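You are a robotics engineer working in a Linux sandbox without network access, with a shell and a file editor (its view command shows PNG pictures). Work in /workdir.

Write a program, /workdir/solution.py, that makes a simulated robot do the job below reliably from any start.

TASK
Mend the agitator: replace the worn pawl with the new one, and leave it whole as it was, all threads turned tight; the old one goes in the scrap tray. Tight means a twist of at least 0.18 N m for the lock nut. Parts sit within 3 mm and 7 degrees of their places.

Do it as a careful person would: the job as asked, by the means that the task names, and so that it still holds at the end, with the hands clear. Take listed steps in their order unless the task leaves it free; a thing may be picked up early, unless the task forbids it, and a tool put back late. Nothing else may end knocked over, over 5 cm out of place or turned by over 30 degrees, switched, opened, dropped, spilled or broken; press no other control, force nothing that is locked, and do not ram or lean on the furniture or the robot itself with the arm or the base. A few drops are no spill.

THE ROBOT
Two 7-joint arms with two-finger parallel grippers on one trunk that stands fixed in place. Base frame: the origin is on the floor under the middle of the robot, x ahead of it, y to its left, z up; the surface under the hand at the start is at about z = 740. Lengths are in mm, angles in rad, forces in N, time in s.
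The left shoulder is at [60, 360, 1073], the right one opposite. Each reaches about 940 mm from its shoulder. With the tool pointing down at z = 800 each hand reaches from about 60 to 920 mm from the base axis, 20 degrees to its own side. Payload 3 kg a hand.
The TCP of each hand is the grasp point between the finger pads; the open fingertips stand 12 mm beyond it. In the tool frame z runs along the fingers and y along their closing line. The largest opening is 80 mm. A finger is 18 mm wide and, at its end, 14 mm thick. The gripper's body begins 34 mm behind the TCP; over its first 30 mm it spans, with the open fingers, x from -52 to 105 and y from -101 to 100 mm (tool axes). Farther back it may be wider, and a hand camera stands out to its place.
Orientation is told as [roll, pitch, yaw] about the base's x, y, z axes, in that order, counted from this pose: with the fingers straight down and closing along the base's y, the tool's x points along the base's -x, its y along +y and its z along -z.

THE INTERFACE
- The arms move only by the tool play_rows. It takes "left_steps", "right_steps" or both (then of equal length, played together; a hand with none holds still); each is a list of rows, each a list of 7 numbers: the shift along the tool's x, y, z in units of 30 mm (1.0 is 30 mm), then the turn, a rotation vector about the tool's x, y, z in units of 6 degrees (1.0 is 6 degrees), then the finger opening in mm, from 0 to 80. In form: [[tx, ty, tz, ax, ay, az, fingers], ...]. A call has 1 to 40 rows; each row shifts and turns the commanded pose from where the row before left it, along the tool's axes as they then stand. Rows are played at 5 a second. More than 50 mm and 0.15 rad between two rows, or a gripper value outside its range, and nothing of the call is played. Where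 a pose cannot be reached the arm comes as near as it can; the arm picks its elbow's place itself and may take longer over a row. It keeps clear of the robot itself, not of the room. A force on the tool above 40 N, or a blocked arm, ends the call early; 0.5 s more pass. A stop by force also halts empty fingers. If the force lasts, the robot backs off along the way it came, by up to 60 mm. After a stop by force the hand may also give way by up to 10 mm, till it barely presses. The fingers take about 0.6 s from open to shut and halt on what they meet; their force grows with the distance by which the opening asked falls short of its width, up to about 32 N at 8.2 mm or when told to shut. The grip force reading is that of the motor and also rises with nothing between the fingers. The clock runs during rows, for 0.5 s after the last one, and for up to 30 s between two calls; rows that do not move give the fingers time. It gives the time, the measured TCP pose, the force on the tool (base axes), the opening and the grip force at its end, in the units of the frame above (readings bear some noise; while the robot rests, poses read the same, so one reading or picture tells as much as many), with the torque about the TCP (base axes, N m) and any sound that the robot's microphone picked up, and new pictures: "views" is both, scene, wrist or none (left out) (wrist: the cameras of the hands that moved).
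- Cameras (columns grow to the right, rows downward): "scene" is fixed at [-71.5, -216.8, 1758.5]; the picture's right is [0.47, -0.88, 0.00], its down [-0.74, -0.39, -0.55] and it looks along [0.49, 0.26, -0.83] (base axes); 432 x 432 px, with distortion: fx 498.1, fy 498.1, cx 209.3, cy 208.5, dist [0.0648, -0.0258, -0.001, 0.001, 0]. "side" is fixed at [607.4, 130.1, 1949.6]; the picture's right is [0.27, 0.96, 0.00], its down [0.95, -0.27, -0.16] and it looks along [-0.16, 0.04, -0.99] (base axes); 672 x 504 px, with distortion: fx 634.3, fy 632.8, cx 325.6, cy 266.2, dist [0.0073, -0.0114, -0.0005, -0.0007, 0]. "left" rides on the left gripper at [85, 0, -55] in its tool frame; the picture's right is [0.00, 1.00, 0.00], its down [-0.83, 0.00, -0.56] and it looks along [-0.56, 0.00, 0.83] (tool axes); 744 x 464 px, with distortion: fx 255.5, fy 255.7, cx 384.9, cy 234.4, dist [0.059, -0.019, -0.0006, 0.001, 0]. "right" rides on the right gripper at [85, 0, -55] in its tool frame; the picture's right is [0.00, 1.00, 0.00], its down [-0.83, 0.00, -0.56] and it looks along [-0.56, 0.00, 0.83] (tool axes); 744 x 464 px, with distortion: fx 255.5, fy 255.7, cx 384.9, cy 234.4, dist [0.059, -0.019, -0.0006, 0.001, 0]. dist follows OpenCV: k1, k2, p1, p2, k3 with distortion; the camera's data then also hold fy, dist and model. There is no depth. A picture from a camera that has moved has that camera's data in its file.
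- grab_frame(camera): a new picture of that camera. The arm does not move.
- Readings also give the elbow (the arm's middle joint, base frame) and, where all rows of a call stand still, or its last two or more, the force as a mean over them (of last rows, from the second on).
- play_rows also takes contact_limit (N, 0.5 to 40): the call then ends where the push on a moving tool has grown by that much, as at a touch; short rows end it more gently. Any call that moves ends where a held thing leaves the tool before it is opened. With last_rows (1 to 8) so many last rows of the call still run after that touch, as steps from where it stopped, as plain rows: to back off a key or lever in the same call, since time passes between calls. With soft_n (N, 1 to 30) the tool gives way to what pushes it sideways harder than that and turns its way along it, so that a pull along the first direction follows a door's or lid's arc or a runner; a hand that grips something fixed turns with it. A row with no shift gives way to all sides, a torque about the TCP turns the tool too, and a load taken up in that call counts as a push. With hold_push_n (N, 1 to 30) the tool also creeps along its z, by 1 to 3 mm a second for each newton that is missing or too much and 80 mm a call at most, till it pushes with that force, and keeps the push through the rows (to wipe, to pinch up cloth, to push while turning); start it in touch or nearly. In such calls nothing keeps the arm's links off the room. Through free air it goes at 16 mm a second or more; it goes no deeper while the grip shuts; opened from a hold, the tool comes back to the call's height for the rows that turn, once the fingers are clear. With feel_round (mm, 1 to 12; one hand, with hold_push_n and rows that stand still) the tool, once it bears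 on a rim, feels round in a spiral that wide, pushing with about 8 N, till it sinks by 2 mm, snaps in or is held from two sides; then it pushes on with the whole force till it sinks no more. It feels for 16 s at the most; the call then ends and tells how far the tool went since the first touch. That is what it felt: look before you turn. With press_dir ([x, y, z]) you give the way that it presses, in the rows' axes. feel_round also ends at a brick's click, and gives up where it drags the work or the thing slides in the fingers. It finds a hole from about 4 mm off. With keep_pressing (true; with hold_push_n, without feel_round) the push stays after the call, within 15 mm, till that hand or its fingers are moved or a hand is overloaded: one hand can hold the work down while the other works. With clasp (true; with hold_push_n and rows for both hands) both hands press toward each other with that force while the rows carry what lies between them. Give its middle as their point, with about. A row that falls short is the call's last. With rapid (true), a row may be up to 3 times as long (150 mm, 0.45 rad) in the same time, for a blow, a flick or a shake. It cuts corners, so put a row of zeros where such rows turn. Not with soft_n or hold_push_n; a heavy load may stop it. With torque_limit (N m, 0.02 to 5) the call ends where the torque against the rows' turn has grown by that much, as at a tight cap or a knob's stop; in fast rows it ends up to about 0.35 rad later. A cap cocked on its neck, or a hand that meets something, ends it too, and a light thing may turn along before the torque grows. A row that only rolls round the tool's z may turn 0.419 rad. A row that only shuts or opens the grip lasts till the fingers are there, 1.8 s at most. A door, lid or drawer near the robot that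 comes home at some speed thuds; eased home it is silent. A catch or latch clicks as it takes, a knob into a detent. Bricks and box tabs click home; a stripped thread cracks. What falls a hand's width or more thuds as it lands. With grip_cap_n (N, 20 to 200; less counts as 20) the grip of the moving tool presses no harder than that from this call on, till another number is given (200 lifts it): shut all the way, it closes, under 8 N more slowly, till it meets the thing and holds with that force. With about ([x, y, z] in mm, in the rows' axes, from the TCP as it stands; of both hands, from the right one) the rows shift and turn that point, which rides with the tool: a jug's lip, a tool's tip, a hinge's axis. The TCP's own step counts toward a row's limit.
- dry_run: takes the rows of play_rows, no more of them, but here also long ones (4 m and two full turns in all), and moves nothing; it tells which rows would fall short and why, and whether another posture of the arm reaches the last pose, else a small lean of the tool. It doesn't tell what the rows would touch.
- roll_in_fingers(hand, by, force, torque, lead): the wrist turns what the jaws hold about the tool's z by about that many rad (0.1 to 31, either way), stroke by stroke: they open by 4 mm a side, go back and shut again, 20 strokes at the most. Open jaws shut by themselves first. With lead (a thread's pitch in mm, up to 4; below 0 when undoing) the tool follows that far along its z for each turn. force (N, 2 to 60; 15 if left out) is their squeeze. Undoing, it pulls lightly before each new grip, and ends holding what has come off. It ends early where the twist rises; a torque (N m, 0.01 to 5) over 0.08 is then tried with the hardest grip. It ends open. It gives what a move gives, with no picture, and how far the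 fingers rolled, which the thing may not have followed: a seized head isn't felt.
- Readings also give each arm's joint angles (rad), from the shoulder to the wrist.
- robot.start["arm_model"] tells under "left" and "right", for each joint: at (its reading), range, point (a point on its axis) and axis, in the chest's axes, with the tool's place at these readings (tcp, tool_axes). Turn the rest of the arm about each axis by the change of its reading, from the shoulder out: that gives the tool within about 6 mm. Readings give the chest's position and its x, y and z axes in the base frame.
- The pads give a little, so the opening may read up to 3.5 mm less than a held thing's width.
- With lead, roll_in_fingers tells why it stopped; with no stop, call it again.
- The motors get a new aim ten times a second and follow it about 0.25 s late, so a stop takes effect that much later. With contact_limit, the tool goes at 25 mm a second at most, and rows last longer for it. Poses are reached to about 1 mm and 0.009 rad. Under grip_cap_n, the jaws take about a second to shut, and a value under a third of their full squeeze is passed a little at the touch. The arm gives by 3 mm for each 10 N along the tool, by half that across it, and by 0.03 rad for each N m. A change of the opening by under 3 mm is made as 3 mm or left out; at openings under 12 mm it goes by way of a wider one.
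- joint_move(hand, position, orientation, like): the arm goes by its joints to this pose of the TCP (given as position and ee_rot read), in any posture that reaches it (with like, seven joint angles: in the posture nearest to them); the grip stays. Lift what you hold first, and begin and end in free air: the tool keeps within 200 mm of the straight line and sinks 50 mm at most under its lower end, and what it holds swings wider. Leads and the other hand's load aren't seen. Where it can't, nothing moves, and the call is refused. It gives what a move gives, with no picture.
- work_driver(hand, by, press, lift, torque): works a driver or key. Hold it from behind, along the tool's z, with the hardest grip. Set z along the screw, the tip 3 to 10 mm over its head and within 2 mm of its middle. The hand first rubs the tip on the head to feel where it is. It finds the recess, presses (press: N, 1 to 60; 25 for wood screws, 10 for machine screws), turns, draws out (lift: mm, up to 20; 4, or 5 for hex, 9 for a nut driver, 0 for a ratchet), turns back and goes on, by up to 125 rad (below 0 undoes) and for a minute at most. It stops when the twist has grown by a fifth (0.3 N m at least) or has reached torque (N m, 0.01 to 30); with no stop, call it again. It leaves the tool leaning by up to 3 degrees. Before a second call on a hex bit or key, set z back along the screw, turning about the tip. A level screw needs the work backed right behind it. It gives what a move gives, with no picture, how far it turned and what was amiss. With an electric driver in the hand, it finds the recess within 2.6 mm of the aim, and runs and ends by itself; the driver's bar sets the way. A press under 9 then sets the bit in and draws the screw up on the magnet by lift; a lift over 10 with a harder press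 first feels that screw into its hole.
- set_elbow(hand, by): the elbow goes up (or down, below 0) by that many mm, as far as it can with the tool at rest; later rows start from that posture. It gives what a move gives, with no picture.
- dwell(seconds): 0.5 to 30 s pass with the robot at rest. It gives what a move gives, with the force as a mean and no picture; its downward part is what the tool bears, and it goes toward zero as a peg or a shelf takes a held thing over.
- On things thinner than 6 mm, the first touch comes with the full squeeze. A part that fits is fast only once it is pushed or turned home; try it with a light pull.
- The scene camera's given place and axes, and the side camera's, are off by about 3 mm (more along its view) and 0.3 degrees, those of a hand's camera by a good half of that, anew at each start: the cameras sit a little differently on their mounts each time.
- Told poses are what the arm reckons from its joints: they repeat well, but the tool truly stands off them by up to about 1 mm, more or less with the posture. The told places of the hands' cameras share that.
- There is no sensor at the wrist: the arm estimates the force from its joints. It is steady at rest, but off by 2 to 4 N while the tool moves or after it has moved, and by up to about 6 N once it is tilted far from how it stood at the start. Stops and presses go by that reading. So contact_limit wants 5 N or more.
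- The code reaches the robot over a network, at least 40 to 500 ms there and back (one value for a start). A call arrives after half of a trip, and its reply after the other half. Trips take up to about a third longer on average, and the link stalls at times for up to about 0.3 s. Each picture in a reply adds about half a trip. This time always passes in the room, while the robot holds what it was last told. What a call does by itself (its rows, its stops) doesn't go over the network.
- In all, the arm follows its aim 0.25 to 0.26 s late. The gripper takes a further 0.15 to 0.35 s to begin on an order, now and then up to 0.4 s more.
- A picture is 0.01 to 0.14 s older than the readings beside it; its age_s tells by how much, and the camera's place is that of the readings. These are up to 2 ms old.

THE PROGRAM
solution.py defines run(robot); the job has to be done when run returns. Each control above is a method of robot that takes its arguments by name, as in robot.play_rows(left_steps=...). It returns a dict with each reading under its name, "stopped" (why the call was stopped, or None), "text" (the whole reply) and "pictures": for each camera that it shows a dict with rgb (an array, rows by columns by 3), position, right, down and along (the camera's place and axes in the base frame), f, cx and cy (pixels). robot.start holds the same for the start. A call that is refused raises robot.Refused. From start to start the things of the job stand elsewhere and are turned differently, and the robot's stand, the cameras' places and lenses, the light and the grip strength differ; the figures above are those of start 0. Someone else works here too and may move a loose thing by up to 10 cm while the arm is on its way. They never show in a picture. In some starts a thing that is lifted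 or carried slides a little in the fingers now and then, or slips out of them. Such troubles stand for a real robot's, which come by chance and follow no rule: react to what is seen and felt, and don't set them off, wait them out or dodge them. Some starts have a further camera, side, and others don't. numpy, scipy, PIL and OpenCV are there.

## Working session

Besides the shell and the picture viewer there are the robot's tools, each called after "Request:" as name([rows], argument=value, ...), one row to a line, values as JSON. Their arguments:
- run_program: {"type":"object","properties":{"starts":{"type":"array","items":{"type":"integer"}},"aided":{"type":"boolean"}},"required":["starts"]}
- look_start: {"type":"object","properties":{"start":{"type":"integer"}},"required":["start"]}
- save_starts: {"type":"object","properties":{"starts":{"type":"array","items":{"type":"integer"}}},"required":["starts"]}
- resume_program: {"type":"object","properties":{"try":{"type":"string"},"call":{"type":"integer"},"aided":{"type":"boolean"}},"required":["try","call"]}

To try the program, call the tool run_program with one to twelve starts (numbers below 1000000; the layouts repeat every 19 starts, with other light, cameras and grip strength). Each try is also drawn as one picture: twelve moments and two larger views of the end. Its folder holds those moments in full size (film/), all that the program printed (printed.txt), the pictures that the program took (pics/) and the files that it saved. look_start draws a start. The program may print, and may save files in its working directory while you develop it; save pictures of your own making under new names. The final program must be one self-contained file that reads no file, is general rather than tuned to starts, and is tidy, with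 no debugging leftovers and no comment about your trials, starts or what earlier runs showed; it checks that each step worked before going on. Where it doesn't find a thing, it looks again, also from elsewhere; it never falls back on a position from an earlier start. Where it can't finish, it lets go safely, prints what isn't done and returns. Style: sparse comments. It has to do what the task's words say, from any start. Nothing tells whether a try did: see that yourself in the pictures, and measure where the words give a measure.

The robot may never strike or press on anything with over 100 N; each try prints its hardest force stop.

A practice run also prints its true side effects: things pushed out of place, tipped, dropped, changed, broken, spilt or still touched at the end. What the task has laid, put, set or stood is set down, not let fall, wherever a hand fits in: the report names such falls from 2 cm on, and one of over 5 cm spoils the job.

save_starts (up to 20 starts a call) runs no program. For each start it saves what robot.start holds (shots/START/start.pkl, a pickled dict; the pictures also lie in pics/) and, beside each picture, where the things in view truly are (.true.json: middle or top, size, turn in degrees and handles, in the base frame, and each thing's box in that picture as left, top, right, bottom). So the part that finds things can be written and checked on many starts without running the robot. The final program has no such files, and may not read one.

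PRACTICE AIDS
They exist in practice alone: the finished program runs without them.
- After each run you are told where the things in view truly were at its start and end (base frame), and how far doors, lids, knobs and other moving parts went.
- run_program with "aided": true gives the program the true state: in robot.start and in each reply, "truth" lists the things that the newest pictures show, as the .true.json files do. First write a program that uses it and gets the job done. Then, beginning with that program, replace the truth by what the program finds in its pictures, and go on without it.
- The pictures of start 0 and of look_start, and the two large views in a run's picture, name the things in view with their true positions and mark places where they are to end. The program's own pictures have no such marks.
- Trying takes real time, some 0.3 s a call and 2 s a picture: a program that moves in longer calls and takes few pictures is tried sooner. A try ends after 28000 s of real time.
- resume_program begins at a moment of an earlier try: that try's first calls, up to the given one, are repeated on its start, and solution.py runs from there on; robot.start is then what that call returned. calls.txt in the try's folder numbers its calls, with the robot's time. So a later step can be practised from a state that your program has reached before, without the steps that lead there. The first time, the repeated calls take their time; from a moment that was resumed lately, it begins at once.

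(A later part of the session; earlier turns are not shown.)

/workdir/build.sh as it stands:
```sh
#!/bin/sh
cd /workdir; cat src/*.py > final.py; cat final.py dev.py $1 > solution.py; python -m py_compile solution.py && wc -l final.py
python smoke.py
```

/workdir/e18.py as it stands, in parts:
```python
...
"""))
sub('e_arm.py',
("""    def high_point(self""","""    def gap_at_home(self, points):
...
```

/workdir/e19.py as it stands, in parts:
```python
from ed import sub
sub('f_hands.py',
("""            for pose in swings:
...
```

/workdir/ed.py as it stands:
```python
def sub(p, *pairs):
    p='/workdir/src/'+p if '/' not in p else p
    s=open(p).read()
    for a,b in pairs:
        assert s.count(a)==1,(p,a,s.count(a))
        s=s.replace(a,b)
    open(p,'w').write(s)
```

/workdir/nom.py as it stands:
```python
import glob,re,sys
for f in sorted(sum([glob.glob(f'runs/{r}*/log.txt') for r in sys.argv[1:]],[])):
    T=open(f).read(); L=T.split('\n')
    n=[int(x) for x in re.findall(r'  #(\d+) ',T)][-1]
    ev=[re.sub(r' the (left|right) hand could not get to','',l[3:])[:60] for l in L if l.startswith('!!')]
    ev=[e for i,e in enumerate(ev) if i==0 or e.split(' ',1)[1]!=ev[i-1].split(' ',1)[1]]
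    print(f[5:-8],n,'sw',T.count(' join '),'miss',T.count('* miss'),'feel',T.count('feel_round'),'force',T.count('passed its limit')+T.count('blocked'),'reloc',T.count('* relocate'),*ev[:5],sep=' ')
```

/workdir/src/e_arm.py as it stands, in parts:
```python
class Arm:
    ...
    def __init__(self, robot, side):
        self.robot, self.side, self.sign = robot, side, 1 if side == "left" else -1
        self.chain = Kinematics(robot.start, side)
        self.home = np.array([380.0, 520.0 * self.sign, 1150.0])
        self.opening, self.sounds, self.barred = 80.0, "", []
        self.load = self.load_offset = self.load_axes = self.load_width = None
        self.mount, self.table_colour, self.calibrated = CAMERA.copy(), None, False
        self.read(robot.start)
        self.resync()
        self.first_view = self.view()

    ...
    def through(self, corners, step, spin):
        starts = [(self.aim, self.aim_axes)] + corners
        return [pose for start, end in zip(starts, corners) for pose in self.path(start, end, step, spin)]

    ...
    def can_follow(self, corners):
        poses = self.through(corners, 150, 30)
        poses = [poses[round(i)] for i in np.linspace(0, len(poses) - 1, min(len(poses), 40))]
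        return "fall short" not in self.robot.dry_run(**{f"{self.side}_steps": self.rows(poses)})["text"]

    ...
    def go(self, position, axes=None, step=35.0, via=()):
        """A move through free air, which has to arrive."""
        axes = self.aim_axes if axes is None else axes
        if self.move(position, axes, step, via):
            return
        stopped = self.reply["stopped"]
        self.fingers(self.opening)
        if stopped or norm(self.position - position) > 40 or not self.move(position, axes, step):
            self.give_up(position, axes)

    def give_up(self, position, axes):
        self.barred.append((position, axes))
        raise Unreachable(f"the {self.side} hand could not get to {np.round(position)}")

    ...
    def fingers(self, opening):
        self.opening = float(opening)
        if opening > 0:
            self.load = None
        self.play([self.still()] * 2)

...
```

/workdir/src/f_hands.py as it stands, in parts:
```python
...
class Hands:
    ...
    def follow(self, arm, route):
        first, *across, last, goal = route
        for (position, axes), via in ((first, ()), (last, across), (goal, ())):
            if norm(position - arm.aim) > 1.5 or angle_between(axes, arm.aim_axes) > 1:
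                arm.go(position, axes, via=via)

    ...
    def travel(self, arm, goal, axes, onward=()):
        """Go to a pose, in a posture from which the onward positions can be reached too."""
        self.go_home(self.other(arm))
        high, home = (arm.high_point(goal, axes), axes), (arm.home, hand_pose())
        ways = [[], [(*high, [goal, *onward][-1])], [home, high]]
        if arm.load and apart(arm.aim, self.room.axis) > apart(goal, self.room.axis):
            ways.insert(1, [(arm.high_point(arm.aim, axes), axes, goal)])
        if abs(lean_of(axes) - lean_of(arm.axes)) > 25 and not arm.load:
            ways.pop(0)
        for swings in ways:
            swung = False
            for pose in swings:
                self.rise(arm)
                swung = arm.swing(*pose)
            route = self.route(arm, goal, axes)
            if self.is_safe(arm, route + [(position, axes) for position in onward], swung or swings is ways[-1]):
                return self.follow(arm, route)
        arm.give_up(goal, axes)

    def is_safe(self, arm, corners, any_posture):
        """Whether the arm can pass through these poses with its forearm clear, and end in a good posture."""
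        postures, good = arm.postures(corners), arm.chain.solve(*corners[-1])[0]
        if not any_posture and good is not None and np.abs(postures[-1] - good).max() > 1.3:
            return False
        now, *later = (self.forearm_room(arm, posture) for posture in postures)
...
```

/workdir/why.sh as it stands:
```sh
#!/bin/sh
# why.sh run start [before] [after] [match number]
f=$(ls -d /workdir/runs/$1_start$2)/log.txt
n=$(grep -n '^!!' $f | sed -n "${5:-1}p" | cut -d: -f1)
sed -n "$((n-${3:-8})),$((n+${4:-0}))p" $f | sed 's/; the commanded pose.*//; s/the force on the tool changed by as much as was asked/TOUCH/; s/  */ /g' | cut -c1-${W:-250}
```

View /workdir/v/a.png

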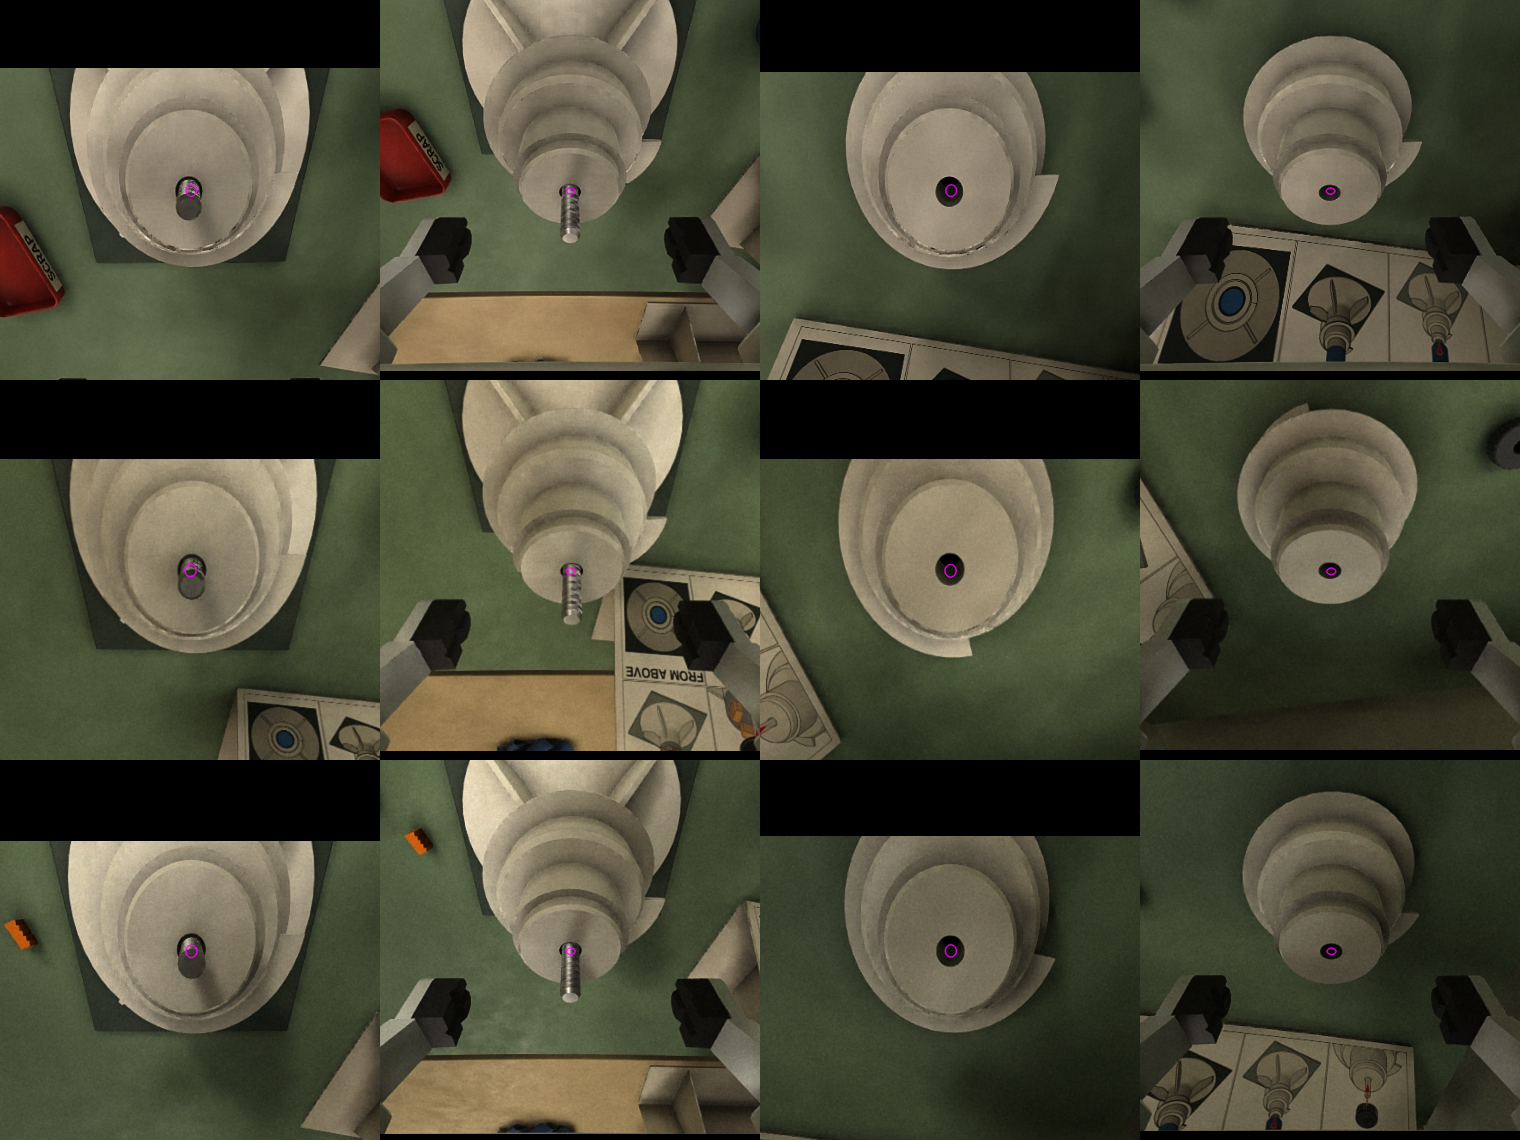

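Request:
run_program(starts=[76,80,81,82,83,84,85,86,87,88,89,90], aided=true)

```text
start 76: the program ran to its end; ended at 777 s after 285 calls; force stops 0; side effects: none; picture: runs/034_start76/film.png
truly, at the start (base frame, mm): new pawl middle [352.0, -161.0, 748.0], turned -77.0 degrees; agitator auger middle [460.0, 110.0, 883.0], turned -90.0 degrees; softener cap middle [460.0, 110.0, 952.0], turned -90.0 degrees; scrap tray top [649.0, -118.0, 744.0], turned -112.0 degrees; leaflet middle [740.0, 348.0, 873.0], turned -98.0 degrees
truly, at the end (base frame, mm): new pawl middle [434.0, 110.0, 858.0], turned 179.0 degrees; agitator auger middle [460.0, 110.0, 883.0], turned -89.0 degrees; softener cap middle [460.0, 110.0, 952.0], turned -90.0 degrees; worn pawl middle [647.0, -118.0, 752.0], turned 160.0 degrees; scrap tray top [649.0, -118.0, 744.0], turned -112.0 degrees
The agitator is mended.

start 80: the program ran to its end; ended at 944 s after 405 calls; force stops 0; side effects: none; picture: runs/034_start80/film.png
truly, at the start (base frame, mm): new pawl middle [427.0, -100.0, 748.0], turned 122.0 degrees; agitator auger middle [610.0, 210.0, 883.0], turned -90.0 degrees; softener cap middle [610.0, 210.0, 952.0], turned -90.0 degrees; scrap tray top [677.0, -43.0, 744.0], turned 119.0 degrees; scrap tray middle [677.0, -43.0, 754.0], turned 119.0 degrees
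truly, at the end (base frame, mm): new pawl middle [584.0, 210.0, 858.0], turned -180.0 degrees; agitator auger middle [610.0, 210.0, 883.0], turned -90.0 degrees; softener cap middle [610.0, 210.0, 952.0], turned 175.0 degrees; worn pawl middle [677.0, -43.0, 752.0], turned -160.0 degrees; scrap tray top [677.0, -43.0, 744.0], turned 119.0 degrees
Trying again: the cap slipped out of the fingers.
Trying again: the cap slipped out of the fingers.
The agitator is mended.

start 81: the program ran to its end; ended at 791 s after 289 calls; force stops 0; side effects: none; picture: runs/034_start81/film.png
truly, at the start (base frame, mm): new pawl middle [448.0, -94.0, 748.0], turned -163.0 degrees; agitator auger middle [610.0, 210.0, 883.0], turned -90.0 degrees; softener cap middle [610.0, 210.0, 952.0], turned -90.0 degrees; scrap tray top [632.0, -97.0, 744.0], turned 65.0 degrees; agitator base middle [610.0, 210.0, 847.0], turned -90.0 degrees; scrap tray middle [632.0, -97.0, 754.0], turned 65.0 degrees
truly, at the end (base frame, mm): new pawl middle [584.0, 211.0, 858.0], turned 180.0 degrees; agitator auger middle [610.0, 210.0, 883.0], turned -90.0 degrees; softener cap middle [610.0, 210.0, 952.0], turned -89.0 degrees; worn pawl middle [630.0, -95.0, 752.0], turned 160.0 degrees; scrap tray top [632.0, -97.0, 744.0], turned 65.0 degrees
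The agitator is mended.

start 82: the program ran to its end; ended at 866 s after 333 calls; force stops 0; side effects: none; picture: runs/034_start82/film.png
truly, at the start (base frame, mm): new pawl middle [580.0, 107.0, 748.0], turned -48.0 degrees; agitator auger middle [610.0, 260.0, 883.0], turned -90.0 degrees; softener cap middle [610.0, 260.0, 952.0], turned -90.0 degrees; scrap tray top [590.0, -93.0, 744.0], turned -2.0 degrees
truly, at the end (base frame, mm): new pawl middle [583.0, 260.0, 858.0], turned -180.0 degrees; agitator auger middle [610.0, 260.0, 883.0], turned -89.0 degrees; softener cap middle [610.0, 260.0, 952.0], turned -90.0 degrees; worn pawl middle [591.0, -96.0, 752.0], turned -99.0 degrees; scrap tray top [590.0, -93.0, 744.0], turned -2.0 degrees
Trying again: the cap slipped out of the fingers.
The agitator is mended.

start 83: the program ran to its end; ended at 757 s after 392 calls; force stops 0; side effects: none; picture: runs/034_start83/film.png
truly, at the start (base frame, mm): new pawl middle [593.0, -22.0, 748.0], turned -7.0 degrees; agitator auger middle [660.0, 310.0, 883.0], turned -90.0 degrees; softener cap middle [660.0, 310.0, 952.0], turned -90.0 degrees; scrap tray top [727.0, 94.0, 744.0], turned -60.0 degrees
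truly, at the end (base frame, mm): new pawl middle [479.0, 600.0, 748.0], turned 150.0 degrees; ratchet pawl middle [660.0, 284.0, 858.0], turned -90.0 degrees; ratchet pawl middle [686.0, 310.0, 858.0], turned 0.0 degrees; ratchet pawl middle [660.0, 336.0, 858.0], turned 90.0 degrees; pawl retainer middle [779.0, 571.0, 750.0], turned -60.0 degrees; agitator auger middle [600.0, 692.0, 786.0], turned -90.0 degrees; lock nut middle [540.0, 510.0, 748.0], turned -120.0 degrees; softener cap middle [629.0, 541.0, 770.0], turned -91.0 degrees; worn pawl middle [729.0, 91.0, 752.0], turned -160.0 degrees; scrap tray top [728.0, 94.0, 744.0], turned -60.0 degrees
Trying again: the left hand could not get to [599. 310. 902.].
Trying again: the left hand could not get to [599. 310. 903.].
Trying again: the left hand could not get to [598. 310. 903.].
Trying again: the left hand could not get to [599. 310. 903.].
Trying again: the left hand could not get to [599. 310. 903.].
Trying again: the left hand could not get to [598. 310. 903.].
Trying again: the left hand could not get to [599. 310. 903.].
Stopped: the left hand could not get to [598. 310. 903.].
Not done: fit the new pawl; refit the retainer; refit the auger; refit the lock nut; refit the cap.

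start 84: the program ran to its end; ended at 809 s after 314 calls; force stops 0; side effects: none; picture: runs/034_start84/film.png
truly, at the start (base frame, mm): new pawl middle [820.0, 2.0, 748.0], turned -148.0 degrees; agitator auger middle [760.0, 210.0, 883.0], turned -90.0 degrees; softener cap middle [760.0, 210.0, 952.0], turned -90.0 degrees; scrap tray top [706.0, -110.0, 744.0], turned -147.0 degrees
truly, at the end (base frame, mm): new pawl middle [733.0, 209.0, 858.0], turned 180.0 degrees; agitator auger middle [760.0, 211.0, 883.0], turned -92.0 degrees; softener cap middle [760.0, 210.0, 952.0], turned -90.0 degrees; worn pawl middle [702.0, -107.0, 752.0], turned 120.0 degrees; scrap tray top [706.0, -110.0, 744.0], turned -147.0 degrees
The agitator is mended.

start 85: the program ran to its end; ended at 757 s after 288 calls; force stops 0; side effects: none; picture: runs/034_start85/film.png
truly, at the start (base frame, mm): new pawl middle [525.0, -64.0, 748.0], turned 104.0 degrees; agitator auger middle [610.0, 160.0, 883.0], turned -90.0 degrees; softener cap middle [610.0, 160.0, 952.0], turned -90.0 degrees; scrap tray top [684.0, -19.0, 744.0], turned -180.0 degrees
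truly, at the end (base frame, mm): new pawl middle [584.0, 161.0, 858.0], turned 180.0 degrees; agitator auger middle [610.0, 161.0, 883.0], turned -90.0 degrees; softener cap middle [610.0, 160.0, 952.0], turned -90.0 degrees; worn pawl middle [683.0, -23.0, 752.0], turned -100.0 degrees; scrap tray top [684.0, -19.0, 744.0], turned -180.0 degrees
The agitator is mended.

start 86: the program ran to its end; ended at 748 s after 272 calls; force stops 0; side effects: none; picture: runs/034_start86/film.png
truly, at the start (base frame, mm): new pawl middle [573.0, -141.0, 748.0], turned -61.0 degrees; agitator auger middle [760.0, 110.0, 883.0], turned -90.0 degrees; softener cap middle [760.0, 110.0, 952.0], turned -90.0 degrees; scrap tray top [823.0, -106.0, 744.0], turned 166.0 degrees
truly, at the end (base frame, mm): new pawl middle [734.0, 110.0, 858.0], turned -180.0 degrees; agitator auger middle [759.0, 110.0, 883.0], turned -90.0 degrees; softener cap middle [760.0, 110.0, 952.0], turned -91.0 degrees; worn pawl middle [825.0, -110.0, 752.0], turned -100.0 degrees; scrap tray top [823.0, -106.0, 744.0], turned 166.0 degrees
The agitator is mended.

start 87: the program ran to its end; ended at 786 s after 291 calls; force stops 0; side effects: none; picture: runs/034_start87/film.png
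truly, at the start (base frame, mm): new pawl middle [461.0, -107.0, 748.0], turned -176.0 degrees; agitator auger middle [610.0, 210.0, 883.0], turned -90.0 degrees; softener cap middle [610.0, 210.0, 952.0], turned -90.0 degrees; scrap tray top [725.0, -8.0, 744.0], turned -167.0 degrees; agitator base middle [610.0, 210.0, 847.0], turned -90.0 degrees
truly, at the end (base frame, mm): new pawl middle [584.0, 211.0, 858.0], turned 180.0 degrees; agitator auger middle [610.0, 210.0, 883.0], turned -89.0 degrees; softener cap middle [610.0, 210.0, 952.0], turned -90.0 degrees; worn pawl middle [728.0, -13.0, 752.0], turned -79.0 degrees; scrap tray top [726.0, -8.0, 744.0], turned -167.0 degrees
The agitator is mended.

start 88: the program ran to its end; ended at 735 s after 269 calls; force stops 0; side effects: none; picture: runs/034_start88/film.png
truly, at the start (base frame, mm): new pawl middle [400.0, 72.0, 748.0], turned -169.0 degrees; agitator auger middle [560.0, 110.0, 883.0], turned -90.0 degrees; softener cap middle [560.0, 110.0, 952.0], turned -90.0 degrees; scrap tray top [561.0, -195.0, 744.0], turned -99.0 degrees; scrap tray middle [561.0, -195.0, 754.0], turned -99.0 degrees
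truly, at the end (base frame, mm): new pawl middle [534.0, 110.0, 858.0], turned 180.0 degrees; agitator auger middle [559.0, 110.0, 883.0], turned -91.0 degrees; softener cap middle [560.0, 110.0, 952.0], turned -90.0 degrees; worn pawl middle [559.0, -195.0, 752.0], turned -180.0 degrees; scrap tray top [561.0, -195.0, 744.0], turned -99.0 degrees
The agitator is mended.

start 89: the program ran to its end; ended at 863 s after 282 calls; force stops 0; side effects: none; picture: runs/034_start89/film.png
truly, at the start (base frame, mm): new pawl middle [672.0, -68.0, 748.0], turned 157.0 degrees; agitator auger middle [660.0, 260.0, 883.0], turned -90.0 degrees; softener cap middle [660.0, 260.0, 952.0], turned -90.0 degrees; scrap tray top [609.0, 76.0, 744.0], turned -169.0 degrees
truly, at the end (base frame, mm): new pawl middle [633.0, 260.0, 858.0], turned 180.0 degrees; agitator auger middle [660.0, 260.0, 883.0], turned -90.0 degrees; softener cap middle [660.0, 260.0, 952.0], turned -90.0 degrees; worn pawl middle [611.0, 73.0, 752.0], turned -80.0 degrees; scrap tray top [609.0, 76.0, 744.0], turned -169.0 degrees
The agitator is mended.

start 90: the program ran to its end; ended at 778 s after 294 calls; force stops 0; side effects: none; picture: runs/034_start90/film.png
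truly, at the start (base frame, mm): new pawl middle [400.0, 109.0, 748.0], turned 127.0 degrees; agitator auger middle [560.0, 110.0, 883.0], turned -90.0 degrees; softener cap middle [560.0, 110.0, 952.0], turned -90.0 degrees; scrap tray top [493.0, -198.0, 744.0], turned -52.0 degrees; agitator base middle [560.0, 110.0, 847.0], turned -90.0 degrees
truly, at the end (base frame, mm): new pawl middle [534.0, 110.0, 858.0], turned 180.0 degrees; agitator auger middle [559.0, 110.0, 883.0], turned -87.0 degrees; softener cap middle [560.0, 110.0, 952.0], turned -91.0 degrees; worn pawl middle [491.0, -199.0, 752.0], turned -140.0 degrees; scrap tray top [493.0, -199.0, 744.0], turned -52.0 degrees
The agitator is mended.
```

```bash
cd /workdir && python nom.py 034 | cut -c1-300
```

```text
034_start76 285 sw 15 miss 0 feel 0 force 0 reloc 0
034_start80 405 sw 18 miss 0 feel 0 force 0 reloc 3 travel Dropped the cap slipped out of the fingers
034_start81 289 sw 13 miss 0 feel 0 force 0 reloc 1
034_start82 333 sw 19 miss 0 feel 1 force 0 reloc 0 take_off Dropped the cap slipped out of the fingers
034_start83 392 sw 27 miss 0 feel 0 force 0 reloc 1 travel Unreachable [616. -26. 897.] travel Unreachable [599. 310. 902.] travel Unreachable [599. 310. 903.] travel Unreachable [598. 310. 903.] travel Unreachable [599. 310. 903.]
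034_start84 314 sw 12 miss 0 feel 0 force 0 reloc 1
034_start85 288 sw 13 miss 0 feel 0 force 0 reloc 1
034_start86 272 sw 16 miss 0 feel 1 force 0 reloc 0 travel Unreachable [820. 110. 990.]
034_start87 291 sw 13 miss 0 feel 0 force 0 reloc 1
034_start88 269 sw 10 miss 0 feel 1 force 0 reloc 0
034_start89 282 sw 11 miss 1 feel 1 force 0 reloc 0
034_start90 294 sw 13 miss 0 feel 2 force 0 reloc 1
```

```bash
cd /workdir && W=200 ./why.sh 034 83 14 6 3; grep -n "inspect\|lay_in_tray\|scrap_worn" runs/034_start83/log.txt | sed -n 5,9p | cut -c1-170; cat src/d_kin.py | sed -n 25,80p
```

```text
* measure pics [29, 30] match 0.96 new pawl table [479.8 539.4 748.6] yaw 119 tilt 0 ERR [-0.2 -0.6 0.6] -0 ttilt 0 (0.0cpu)
* inspect True left yaw -61 lean -35 new pawl table [479.8 539.4 748.6] yaw 119 tilt 0 ERR [-0.2 -0.6 0.6] -0 ttilt 0 (0.2cpu)
 #162 434s l play [478.4 542.2 770.2] y-61 l-35 w38.4 F[ 2.5 -1.5 3.1] q[-0.3 0.5 -0.2 2.4 1.2 0.8 -2.7] 
 #163 435s l play [478.2 541.7 772.5] y-61 l-35 w38.4 F[ 2.5 -2.7 1.9] q[-0.3 0.5 -0.2 2.4 1.2 0.8 -2.6] 
 #164 436s l play [478.7 541.2 770.4] y-61 l-35 w38.4 F[ 1.7 -1.9 3. ] q[-0.3 0.5 -0.2 2.4 1.2 0.8 -2.7] 
 #165 437s l play [478.6 541.2 761.6] y-61 l-35 w38.4 F[ 2.4 -0.6 3.8] q[-0.3 0.5 -0.2 2.4 1.2 0.8 -2.7] {'contact_limit': 6} 
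 #166 439s l play [478.6 541.2 761.6] y-61 l-35 w21.1 F[ 2.5 -0.5 4.2] q[-0.3 0.5 -0.2 2.4 1.2 0.8 -2.7] 
* close_on True [ 5.7 0. 11.9] (0.0cpu)
 #167 441s l play [ 478.2 540.8 1078.5] y-61 l-35 w21.1 F[ 2.4 -1.3 0.8] q[-0.3 -0.3 -0.3 2.4 0.6 1.2 -1.9] 
 #168 442s l play [ 479.4 540.7 1100.1] y-61 l-35 w21.1 F[ 3. -2.2 1.3] q[-0.3 -0.3 -0.3 2.3 0.6 1.2 -1.9] 
 #169 445s l join [ 478.5 541.8 1099.9] y-0 l-35 w21.1 F[ 0.2 -0.2 1.6] q[ 0.3 -0.7 -0.8 2.7 -0.5 0.4 -0.1] 
 #171 448s l play [477.4 541.8 791.7] y-0 l-35 w21.1 F[0.5 1. 2.2] q[ 1.8 -0.7 -2.4 2.7 0. -0.6 -0.8] 
 #172 449s l play [479.7 538.6 793.3] y-0 l-35 w21.1 F[0.2 0.5 1.3] q[ 1.9 -0.6 -2.5 2.7 -0.1 -0.6 -0.7] left hand out of reach, approached as far as the arm can: row 1 (row 1: joint 6 at its end (1 i
 #173 450s l play [479.8 538.7 793.1] y-0 l-35 w21.1 F[0.2 0.9 1.1] q[ 1.9 -0.6 -2.5 2.7 -0.1 -0.6 -0.7] 
!! travel Unreachable the left hand could not get to [599. 310. 902.]
!! insert Unreachable the left hand could not get to [599. 310. 902.]
!! fit_new Unreachable the left hand could not get to [599. 310. 902.]
 #174 451s l play [479.2 539.3 813.1] y-0 l-35 w21.1 F[-0.9 0. 0.8] q[ 1.8 -0.6 -2.4 2.8 -0.1 -0.5 -0.7] 
 #175 454s l play [ 479.4 540. 1078. ] y-0 l-35 w21.1 F[0. 0.7 0.7] q[ 0.4 -0.7 -0.9 2.7 -0.5 0.4 -0.1] 
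 #176 455s l play [ 479.9 539.4 1099.4] y-0 l-35 w21.1 F[ 0.4 -0.4 -0.8] q[ 0.3 -0.7 -0.8 2.7 -0.5 0.5 -0.1] 
 #177 458s l join [ 477.9 601.3 1099.7] y-30 l-35 w21.1 F[ 1.5 -1.1 1.4] q[-0.6 -0.3 -0. 2.4 0.7 0.9 -1.6] 
162:* inspect True left yaw -0 lean -35 worn pawl seat [633.5 309.4 858.9] yaw 180 tilt 0 ERR [-0.5 -0.6  0.9] -0 ttilt 0 (0.3cpu)
184:* lay_in_tray DONE True [] t=364.1 (0.2cpu)
185:* scrap_worn DONE  [] t=364.1 (0.6cpu)
207:!! inspect Unreachable the left hand could not get to [616. -26. 897.]
217:* inspect True left yaw -7 lean 0 new pawl table [593.6 -22.8 748.2] yaw -7 tilt 0 ERR [ 0.6 -0.8  0.2] 0 ttilt 0 (0.2cpu)
            points[i], axes[i] = rot @ self.points[i] + shift, rot @ self.axes[i]
            shift = shift + rot @ (self.points[i] - turns[i] @ self.points[i])
            rot = rot @ turns[i]
        return rot @ self.tcp + shift, rot @ self.tool, points, axes

    def descend(self, q, position, axes):
        for _ in range(60):
            tcp, tool, points, joint_axes = self.forward(q)
            error = np.r_[(position - tcp) / 400, Rotation.from_matrix(axes @ tool.T).as_rotvec()]
            if norm(error) < 1e-3:
                return q
            jacobian = np.c_[np.cross(joint_axes, tcp - points) / 400, joint_axes].T
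            step = jacobian.T @ np.linalg.solve(jacobian @ jacobian.T + 2e-3 * np.eye(6), error)
            q = np.clip(q + step / max(1.0, np.abs(step).max() / 0.4), self.low, self.high)
        return None

    def ease(self, q):
        """How far a posture is from joint limits and from the stretched arm, in rad."""
        return float(min((q - self.low).min(), (self.high - q).min(), q[3] - 0.47))

    def solve(self, position, axes):
        """An elbow-up posture for the pose and its ease; (None, -1) if there is none."""
        key = tuple(np.r_[position / 4, 30 * axes.ravel()].round())
        if key not in self.solved:
            self.solved[key] = self.best_posture(position, axes)
        return self.solved[key]

    def best_posture(self, position, axes):
        best, best_score = None, -np.inf
        way = -self.mirror * np.radians(bearing(position - self.shoulder))
        roll = (way + self.mirror * np.radians(yaw_of(axes)) - self.low[6] + 0.25) % (2 * np.pi) + self.low[6] - 0.25
        for spread in (0.0, -0.5, 0.5):
            seed = [way - spread, 0.3, spread, 1.9, 0.0, 0.9, roll]
            q = self.descend(np.clip(seed, self.low, self.high), position, axes)
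            if q is not None:
                score = min(self.ease(q), 0.4) - 0.1 * abs(q[2]) - 0.05 * abs(q[4])
                if score > best_score:
                    best, best_score = q, score
        return (None, -1.0) if best is None else (best, self.ease(best))

    def leading_to(self, target, position, axes):
        """The posture at a position from which a straight move ends in the best one for the target."""
        q = self.solve(target, axes)[0]
        for point in np.linspace(target, position, 7):
            q = None if q is None else self.descend(q, point, axes)
        return q if q is not None and self.ease(q) > 0.05 else self.solve(position, axes)[0]

    def forearm(self, q):
        """Middles of balls that cover the forearm, which bows to one side, and the wrist."""
        _, _, points, axes = self.forward(q)
        back, aside, up = self.mirror * axes[4:]
        bow = np.array([[0, 0], [0, 75], [65, 75], [130, 70], [190, 35], [250, 0], [320, 0], [384, 0]])
        return np.r_[points[5] + bow @ [back, -aside], [points[6] + 107 * up]]
```

```bash
cd /workdir && cat > e20.py <<'E'
from ed import sub
sub('f_hands.py',
("""                return self.follow(arm, route)
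        arm.give_up(goal, axes)
""","""                try:
                    return self.follow(arm, route)
                except Unreachable:
                    if arm.bumped:
                        raise
                    arm.barred.pop()
        arm.give_up(goal, axes)
"""))
sub('e_arm.py',
('''self.opening, self.sounds, self.barred = 80.0, "", []''','''self.opening, self.sounds, self.barred, self.bumped = 80.0, "", [], False'''),
("""        stopped = self.reply["stopped"]
        self.fingers(self.opening)
        if stopped or norm""","""        self.bumped = bool(self.reply["stopped"])
        self.fingers(self.opening)
        if self.bumped or norm"""),
("poses = self.through(corners, 150, 30)","poses = self.through(corners, 50, 15)"))
E
python e20.py && ./build.sh; W=220 ./why.sh 034 86 5 3; W=220 ./why.sh 034 83 6 1
```

```text
1710 final.py
smoke ok, first call joint_move
 #92 326s l join [ 759.5 129.8 1100.2] y-0 l0 w45.1 F[-1.5 1.7 1.9] q[ 0.3 0.6 -0. 1. 0. 1.4 0.3] 
 #93 DRY left hand would fall short: row 4 (row 4: the arm is stretched; short by 21.0 mm and 0.0 rad; no clear posture reaches the last pose from here; it does with the
 #94 329s l join [ 379.7 520.2 1149.9] y-0 l-0 w45.1 F[1.6 0. 0.8] q[-0.4 -0.6 -0. 2.5 -0. 1.3 -0.5] 
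 #95 332s l join [ 758.7 129.4 1100.1] y-0 l-0 w45.1 F[0.3 0.9 1.6] q[ 0.3 0.6 0. 1.1 -0. 1.4 0.3] 
 #96 DRY left hand would fall short: row 4 (row 4: the arm is stretched; short by 22.0 mm and 0.0 rad; no clear posture reaches the last pose from here; it does with the
!! travel Unreachable the left hand could not get to [820. 110. 990.]
 #97 333s l play [ 758.8 129.7 1100.1] y-0 l-0 w45.1 F[0.2 1. 1.4] q[ 0.3 0.6 0. 1.1 -0. 1.4 0.3] {'views': 'wrist'} 
 truth pawl retainer [601.0, 300.0, 750.0] -60.0 0
 pic 18 
 #130 374s l play [ 593.1 -23.9 1100.1] y-0 l0 w37.8 F[ 0.8 -0.2 -0.2] q[ 1.2 0.4 -0.7 1.6 0.3 1.3 0.5] 
 #131 379s l join [ 572.1 5.4 1099.3] y173 l-35 w37.8 F[-0.1 0.7 1.6] q[ 0.5 0.7 0.1 1. 0.2 2. -2.7] 
 #132 DRY left hand would fall short: row 4 (row 4: the arm is stretched; short by 24.0 mm and 0.0 rad; another posture of the arm reaches the last pose)
 #133 383s l join [ 379.7 520.6 1149.6] y0 l-0 w37.8 F[1. 1.4 2. ] q[-0.5 -0.6 -0. 2.5 -0. 1.3 -0.5] 
 #134 387s l join [ 571.2 5. 1100.2] y173 l-35 w37.8 F[ 1. -0.1 2.5] q[ 0.5 0.7 0.1 1. 0.2 2. -2.7] 
 #135 DRY left hand would fall short: row 4 (row 4: the arm is stretched; short by 20.0 mm and 0.0 rad; another posture of the arm reaches the last pose)
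!! travel Unreachable the left hand could not get to [616. -26. 897.]
!! inspect Unreachable the left hand could not get to [616. -26. 897.]
```

Request:
run_program(starts=[83,91,92,93,94,95,96,97,98,99,100,101], aided=true)

```text
start 83: the program ran to its end; ended at 816 s after 307 calls; force stops 0; side effects: none; picture: runs/035_start83/film.png
truly, at the start (base frame, mm): new pawl middle [593.0, -22.0, 748.0], turned -7.0 degrees; agitator auger middle [660.0, 310.0, 883.0], turned -90.0 degrees; softener cap middle [660.0, 310.0, 952.0], turned -90.0 degrees; scrap tray top [727.0, 94.0, 744.0], turned -60.0 degrees
truly, at the end (base frame, mm): new pawl middle [634.0, 310.0, 858.0], turned -180.0 degrees; agitator auger middle [660.0, 311.0, 883.0], turned -89.0 degrees; softener cap middle [660.0, 310.0, 952.0], turned -90.0 degrees; worn pawl middle [727.0, 91.0, 752.0], turned -160.0 degrees; scrap tray top [728.0, 94.0, 744.0], turned -60.0 degrees
The agitator is mended.

start 91: the program ran to its end; ended at 1583 s after 718 calls; force stops 0; side effects: none; picture: runs/035_start91/film.png
truly, at the start (base frame, mm): new pawl middle [580.0, -94.0, 748.0], turned -115.0 degrees; agitator auger middle [660.0, 210.0, 883.0], turned -90.0 degrees; softener cap middle [660.0, 210.0, 952.0], turned -90.0 degrees; scrap tray top [678.0, -56.0, 744.0], turned -81.0 degrees
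truly, at the end (base frame, mm): new pawl middle [634.0, 210.0, 858.0], turned 179.0 degrees; agitator auger middle [660.0, 209.0, 883.0], turned -92.0 degrees; softener cap middle [660.0, 210.0, 952.0], turned -90.0 degrees; worn pawl middle [677.0, -56.0, 752.0], turned -180.0 degrees; scrap tray top [679.0, -56.0, 744.0], turned -81.0 degrees
Trying again: the lock nut slipped out of the fingers.
The agitator is mended.

start 92: the program ran to its end; ended at 800 s after 320 calls; force stops 0; side effects: none; picture: runs/035_start92/film.png
truly, at the start (base frame, mm): new pawl middle [423.0, -4.0, 748.0], turned 131.0 degrees; agitator auger middle [510.0, 160.0, 883.0], turned -90.0 degrees; softener cap middle [510.0, 160.0, 952.0], turned -90.0 degrees; scrap tray top [479.0, -151.0, 744.0], turned -11.0 degrees
truly, at the end (base frame, mm): new pawl middle [484.0, 160.0, 858.0], turned -180.0 degrees; agitator auger middle [510.0, 160.0, 883.0], turned -90.0 degrees; softener cap middle [510.0, 160.0, 952.0], turned -90.0 degrees; worn pawl middle [477.0, -155.0, 752.0], turned -100.0 degrees; scrap tray top [479.0, -151.0, 744.0], turned -11.0 degrees
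Trying again: the retainer slipped out of the fingers.
The agitator is mended.

start 93: the program ran to its end; ended at 852 s after 299 calls; force stops 0; side effects: none; picture: runs/035_start93/film.png
truly, at the start (base frame, mm): new pawl middle [338.0, -19.0, 748.0], turned -95.0 degrees; agitator auger middle [510.0, 160.0, 883.0], turned -90.0 degrees; softener cap middle [510.0, 160.0, 952.0], turned -90.0 degrees; scrap tray top [515.0, -64.0, 744.0], turned -170.0 degrees
truly, at the end (base frame, mm): new pawl middle [484.0, 159.0, 858.0], turned -180.0 degrees; agitator auger middle [510.0, 160.0, 883.0], turned -90.0 degrees; softener cap middle [510.0, 160.0, 952.0], turned -90.0 degrees; worn pawl middle [516.0, -70.0, 752.0], turned -80.0 degrees; scrap tray top [515.0, -64.0, 744.0], turned -170.0 degrees
The agitator is mended.

start 94: the program ran to its end; ended at 775 s after 280 calls; force stops 0; side effects: none; picture: runs/035_start94/film.png
truly, at the start (base frame, mm): new pawl middle [603.0, -135.0, 748.0], turned -130.0 degrees; agitator auger middle [660.0, 110.0, 883.0], turned -90.0 degrees; softener cap middle [660.0, 110.0, 952.0], turned -90.0 degrees; scrap tray top [772.0, -157.0, 744.0], turned -64.0 degrees
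truly, at the end (base frame, mm): new pawl middle [634.0, 111.0, 858.0], turned 180.0 degrees; agitator auger middle [659.0, 110.0, 883.0], turned -72.0 degrees; softener cap middle [660.0, 110.0, 952.0], turned -90.0 degrees; worn pawl middle [771.0, -161.0, 752.0], turned -160.0 degrees; scrap tray top [772.0, -157.0, 744.0], turned -64.0 degrees
The agitator is mended.

start 95: the program ran to its end; ended at 844 s after 280 calls; force stops 1, the hardest at 40 N; side effects: none; picture: runs/035_start95/film.png
truly, at the start (base frame, mm): new pawl middle [352.0, -161.0, 748.0], turned -77.0 degrees; agitator auger middle [460.0, 110.0, 883.0], turned -90.0 degrees; softener cap middle [460.0, 110.0, 952.0], turned -90.0 degrees; scrap tray top [649.0, -118.0, 744.0], turned -112.0 degrees; leaflet middle [740.0, 348.0, 873.0], turned -98.0 degrees; scrap tray middle [649.0, -118.0, 754.0], turned -112.0 degrees
truly, at the end (base frame, mm): new pawl middle [434.0, 110.0, 858.0], turned 180.0 degrees; agitator auger middle [460.0, 110.0, 883.0], turned -90.0 degrees; softener cap middle [460.0, 110.0, 952.0], turned -90.0 degrees; worn pawl middle [646.0, -118.0, 752.0], turned 160.0 degrees; scrap tray top [649.0, -118.0, 744.0], turned -112.0 degrees
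The agitator is mended.

start 96: the program ran to its end; ended at 1115 s after 516 calls; force stops 0; side effects: none; picture: runs/035_start96/film.png
truly, at the start (base frame, mm): new pawl middle [565.0, -59.0, 748.0], turned 7.0 degrees; agitator auger middle [660.0, 160.0, 883.0], turned -90.0 degrees; softener cap middle [660.0, 160.0, 952.0], turned -90.0 degrees; scrap tray top [861.0, -110.0, 744.0], turned -67.0 degrees
truly, at the end (base frame, mm): new pawl middle [633.0, 161.0, 858.0], turned -179.0 degrees; agitator auger middle [660.0, 160.0, 883.0], turned -90.0 degrees; softener cap middle [660.0, 160.0, 952.0], turned -90.0 degrees; worn pawl middle [858.0, -110.0, 752.0], turned -160.0 degrees; scrap tray top [862.0, -110.0, 744.0], turned -67.0 degrees
Trying again: the lock nut slipped out of the fingers.
Trying again: the auger slipped out of the fingers.
The agitator is mended.

start 97: the program ran to its end; ended at 742 s after 277 calls; force stops 0; side effects: none; picture: runs/035_start97/film.png
truly, at the start (base frame, mm): new pawl middle [460.0, 172.0, 748.0], turned -27.0 degrees; agitator auger middle [660.0, 260.0, 883.0], turned -90.0 degrees; softener cap middle [660.0, 260.0, 952.0], turned -90.0 degrees; scrap tray top [684.0, 23.0, 744.0], turned -17.0 degrees; scrap tray middle [684.0, 23.0, 754.0], turned -17.0 degrees
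truly, at the end (base frame, mm): new pawl middle [634.0, 260.0, 858.0], turned -180.0 degrees; agitator auger middle [660.0, 261.0, 883.0], turned -88.0 degrees; softener cap middle [660.0, 260.0, 952.0], turned -90.0 degrees; worn pawl middle [684.0, 19.0, 752.0], turned -120.0 degrees; scrap tray top [685.0, 23.0, 744.0], turned -17.0 degrees
The agitator is mended.

start 98: the program ran to its end; ended at 762 s after 290 calls; force stops 0; side effects: none; picture: runs/035_start98/film.png
truly, at the start (base frame, mm): new pawl middle [575.0, 1.0, 748.0], turned 112.0 degrees; agitator auger middle [560.0, 160.0, 883.0], turned -90.0 degrees; softener cap middle [560.0, 160.0, 952.0], turned -90.0 degrees; scrap tray top [503.0, -96.0, 744.0], turned -84.0 degrees; scrap tray middle [503.0, -96.0, 754.0], turned -84.0 degrees
truly, at the end (base frame, mm): new pawl middle [533.0, 160.0, 858.0], turned -180.0 degrees; agitator auger middle [559.0, 160.0, 883.0], turned -88.0 degrees; softener cap middle [560.0, 160.0, 952.0], turned -90.0 degrees; worn pawl middle [500.0, -96.0, 752.0], turned 180.0 degrees; scrap tray top [503.0, -96.0, 744.0], turned -84.0 degrees
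The agitator is mended.

start 99: the program ran to its end; ended at 837 s after 296 calls; force stops 0; side effects: none; picture: runs/035_start99/film.png
truly, at the start (base frame, mm): new pawl middle [427.0, -100.0, 748.0], turned 122.0 degrees; agitator auger middle [610.0, 210.0, 883.0], turned -90.0 degrees; softener cap middle [610.0, 210.0, 952.0], turned -90.0 degrees; scrap tray top [677.0, -43.0, 744.0], turned 119.0 degrees; agitator base middle [610.0, 210.0, 847.0], turned -90.0 degrees
truly, at the end (base frame, mm): new pawl middle [584.0, 210.0, 858.0], turned 180.0 degrees; agitator auger middle [609.0, 209.0, 883.0], turned -90.0 degrees; softener cap middle [610.0, 210.0, 952.0], turned -90.0 degrees; worn pawl middle [678.0, -47.0, 752.0], turned -160.0 degrees; scrap tray top [677.0, -43.0, 744.0], turned 119.0 degrees
The agitator is mended.

start 100: the program ran to its end; ended at 813 s after 297 calls; force stops 0; side effects: none; picture: runs/035_start100/film.png
truly, at the start (base frame, mm): new pawl middle [448.0, -94.0, 748.0], turned -163.0 degrees; agitator auger middle [610.0, 210.0, 883.0], turned -90.0 degrees; softener cap middle [610.0, 210.0, 952.0], turned -90.0 degrees; scrap tray top [632.0, -97.0, 744.0], turned 65.0 degrees
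truly, at the end (base frame, mm): new pawl middle [584.0, 209.0, 858.0], turned -180.0 degrees; agitator auger middle [610.0, 209.0, 883.0], turned -90.0 degrees; softener cap middle [610.0, 210.0, 952.0], turned -90.0 degrees; worn pawl middle [629.0, -96.0, 752.0], turned 160.0 degrees; scrap tray top [632.0, -96.0, 744.0], turned 65.0 degrees
The agitator is mended.

start 101: the program ran to its end; ended at 785 s after 276 calls; force stops 0; side effects: none; picture: runs/035_start101/film.png
truly, at the start (base frame, mm): new pawl middle [580.0, 107.0, 748.0], turned -48.0 degrees; agitator auger middle [610.0, 260.0, 883.0], turned -90.0 degrees; softener cap middle [610.0, 260.0, 952.0], turned -90.0 degrees; scrap tray top [590.0, -94.0, 744.0], turned -2.0 degrees
truly, at the end (base frame, mm): new pawl middle [584.0, 260.0, 858.0], turned 180.0 degrees; agitator auger middle [610.0, 260.0, 883.0], turned -90.0 degrees; softener cap middle [610.0, 260.0, 952.0], turned -90.0 degrees; worn pawl middle [590.0, -98.0, 752.0], turned -100.0 degrees; scrap tray top [590.0, -94.0, 744.0], turned -2.0 degrees
The agitator is mended.
```

```bash
cd /workdir && python nom.py 035 | cut -c1-300
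```

```text
035_start100 297 sw 13 miss 0 feel 0 force 0 reloc 1
035_start101 276 sw 14 miss 0 feel 0 force 0 reloc 0
035_start83 307 sw 15 miss 0 feel 2 force 0 reloc 1 travel Unreachable [616. -26. 897.]
035_start91 718 sw 46 miss 10 feel 1 force 0 reloc 3 travel Dropped the lock nut slipped out of the fingers
035_start92 320 sw 16 miss 0 feel 0 force 0 reloc 1 travel Dropped the retainer slipped out of the fingers
035_start93 299 sw 16 miss 1 feel 1 force 0 reloc 0
035_start94 280 sw 14 miss 0 feel 1 force 0 reloc 0
035_start95 280 sw 15 miss 0 feel 1 force 1 reloc 0
035_start96 516 sw 39 miss 2 feel 0 force 0 reloc 2 travel Dropped the lock nut slipped out of the fingers take_off Dropped the auger slipped out of the fingers
035_start97 277 sw 13 miss 0 feel 1 force 0 reloc 0
035_start98 290 sw 13 miss 0 feel 1 force 0 reloc 1
035_start99 296 sw 13 miss 0 feel 0 force 0 reloc 1
```

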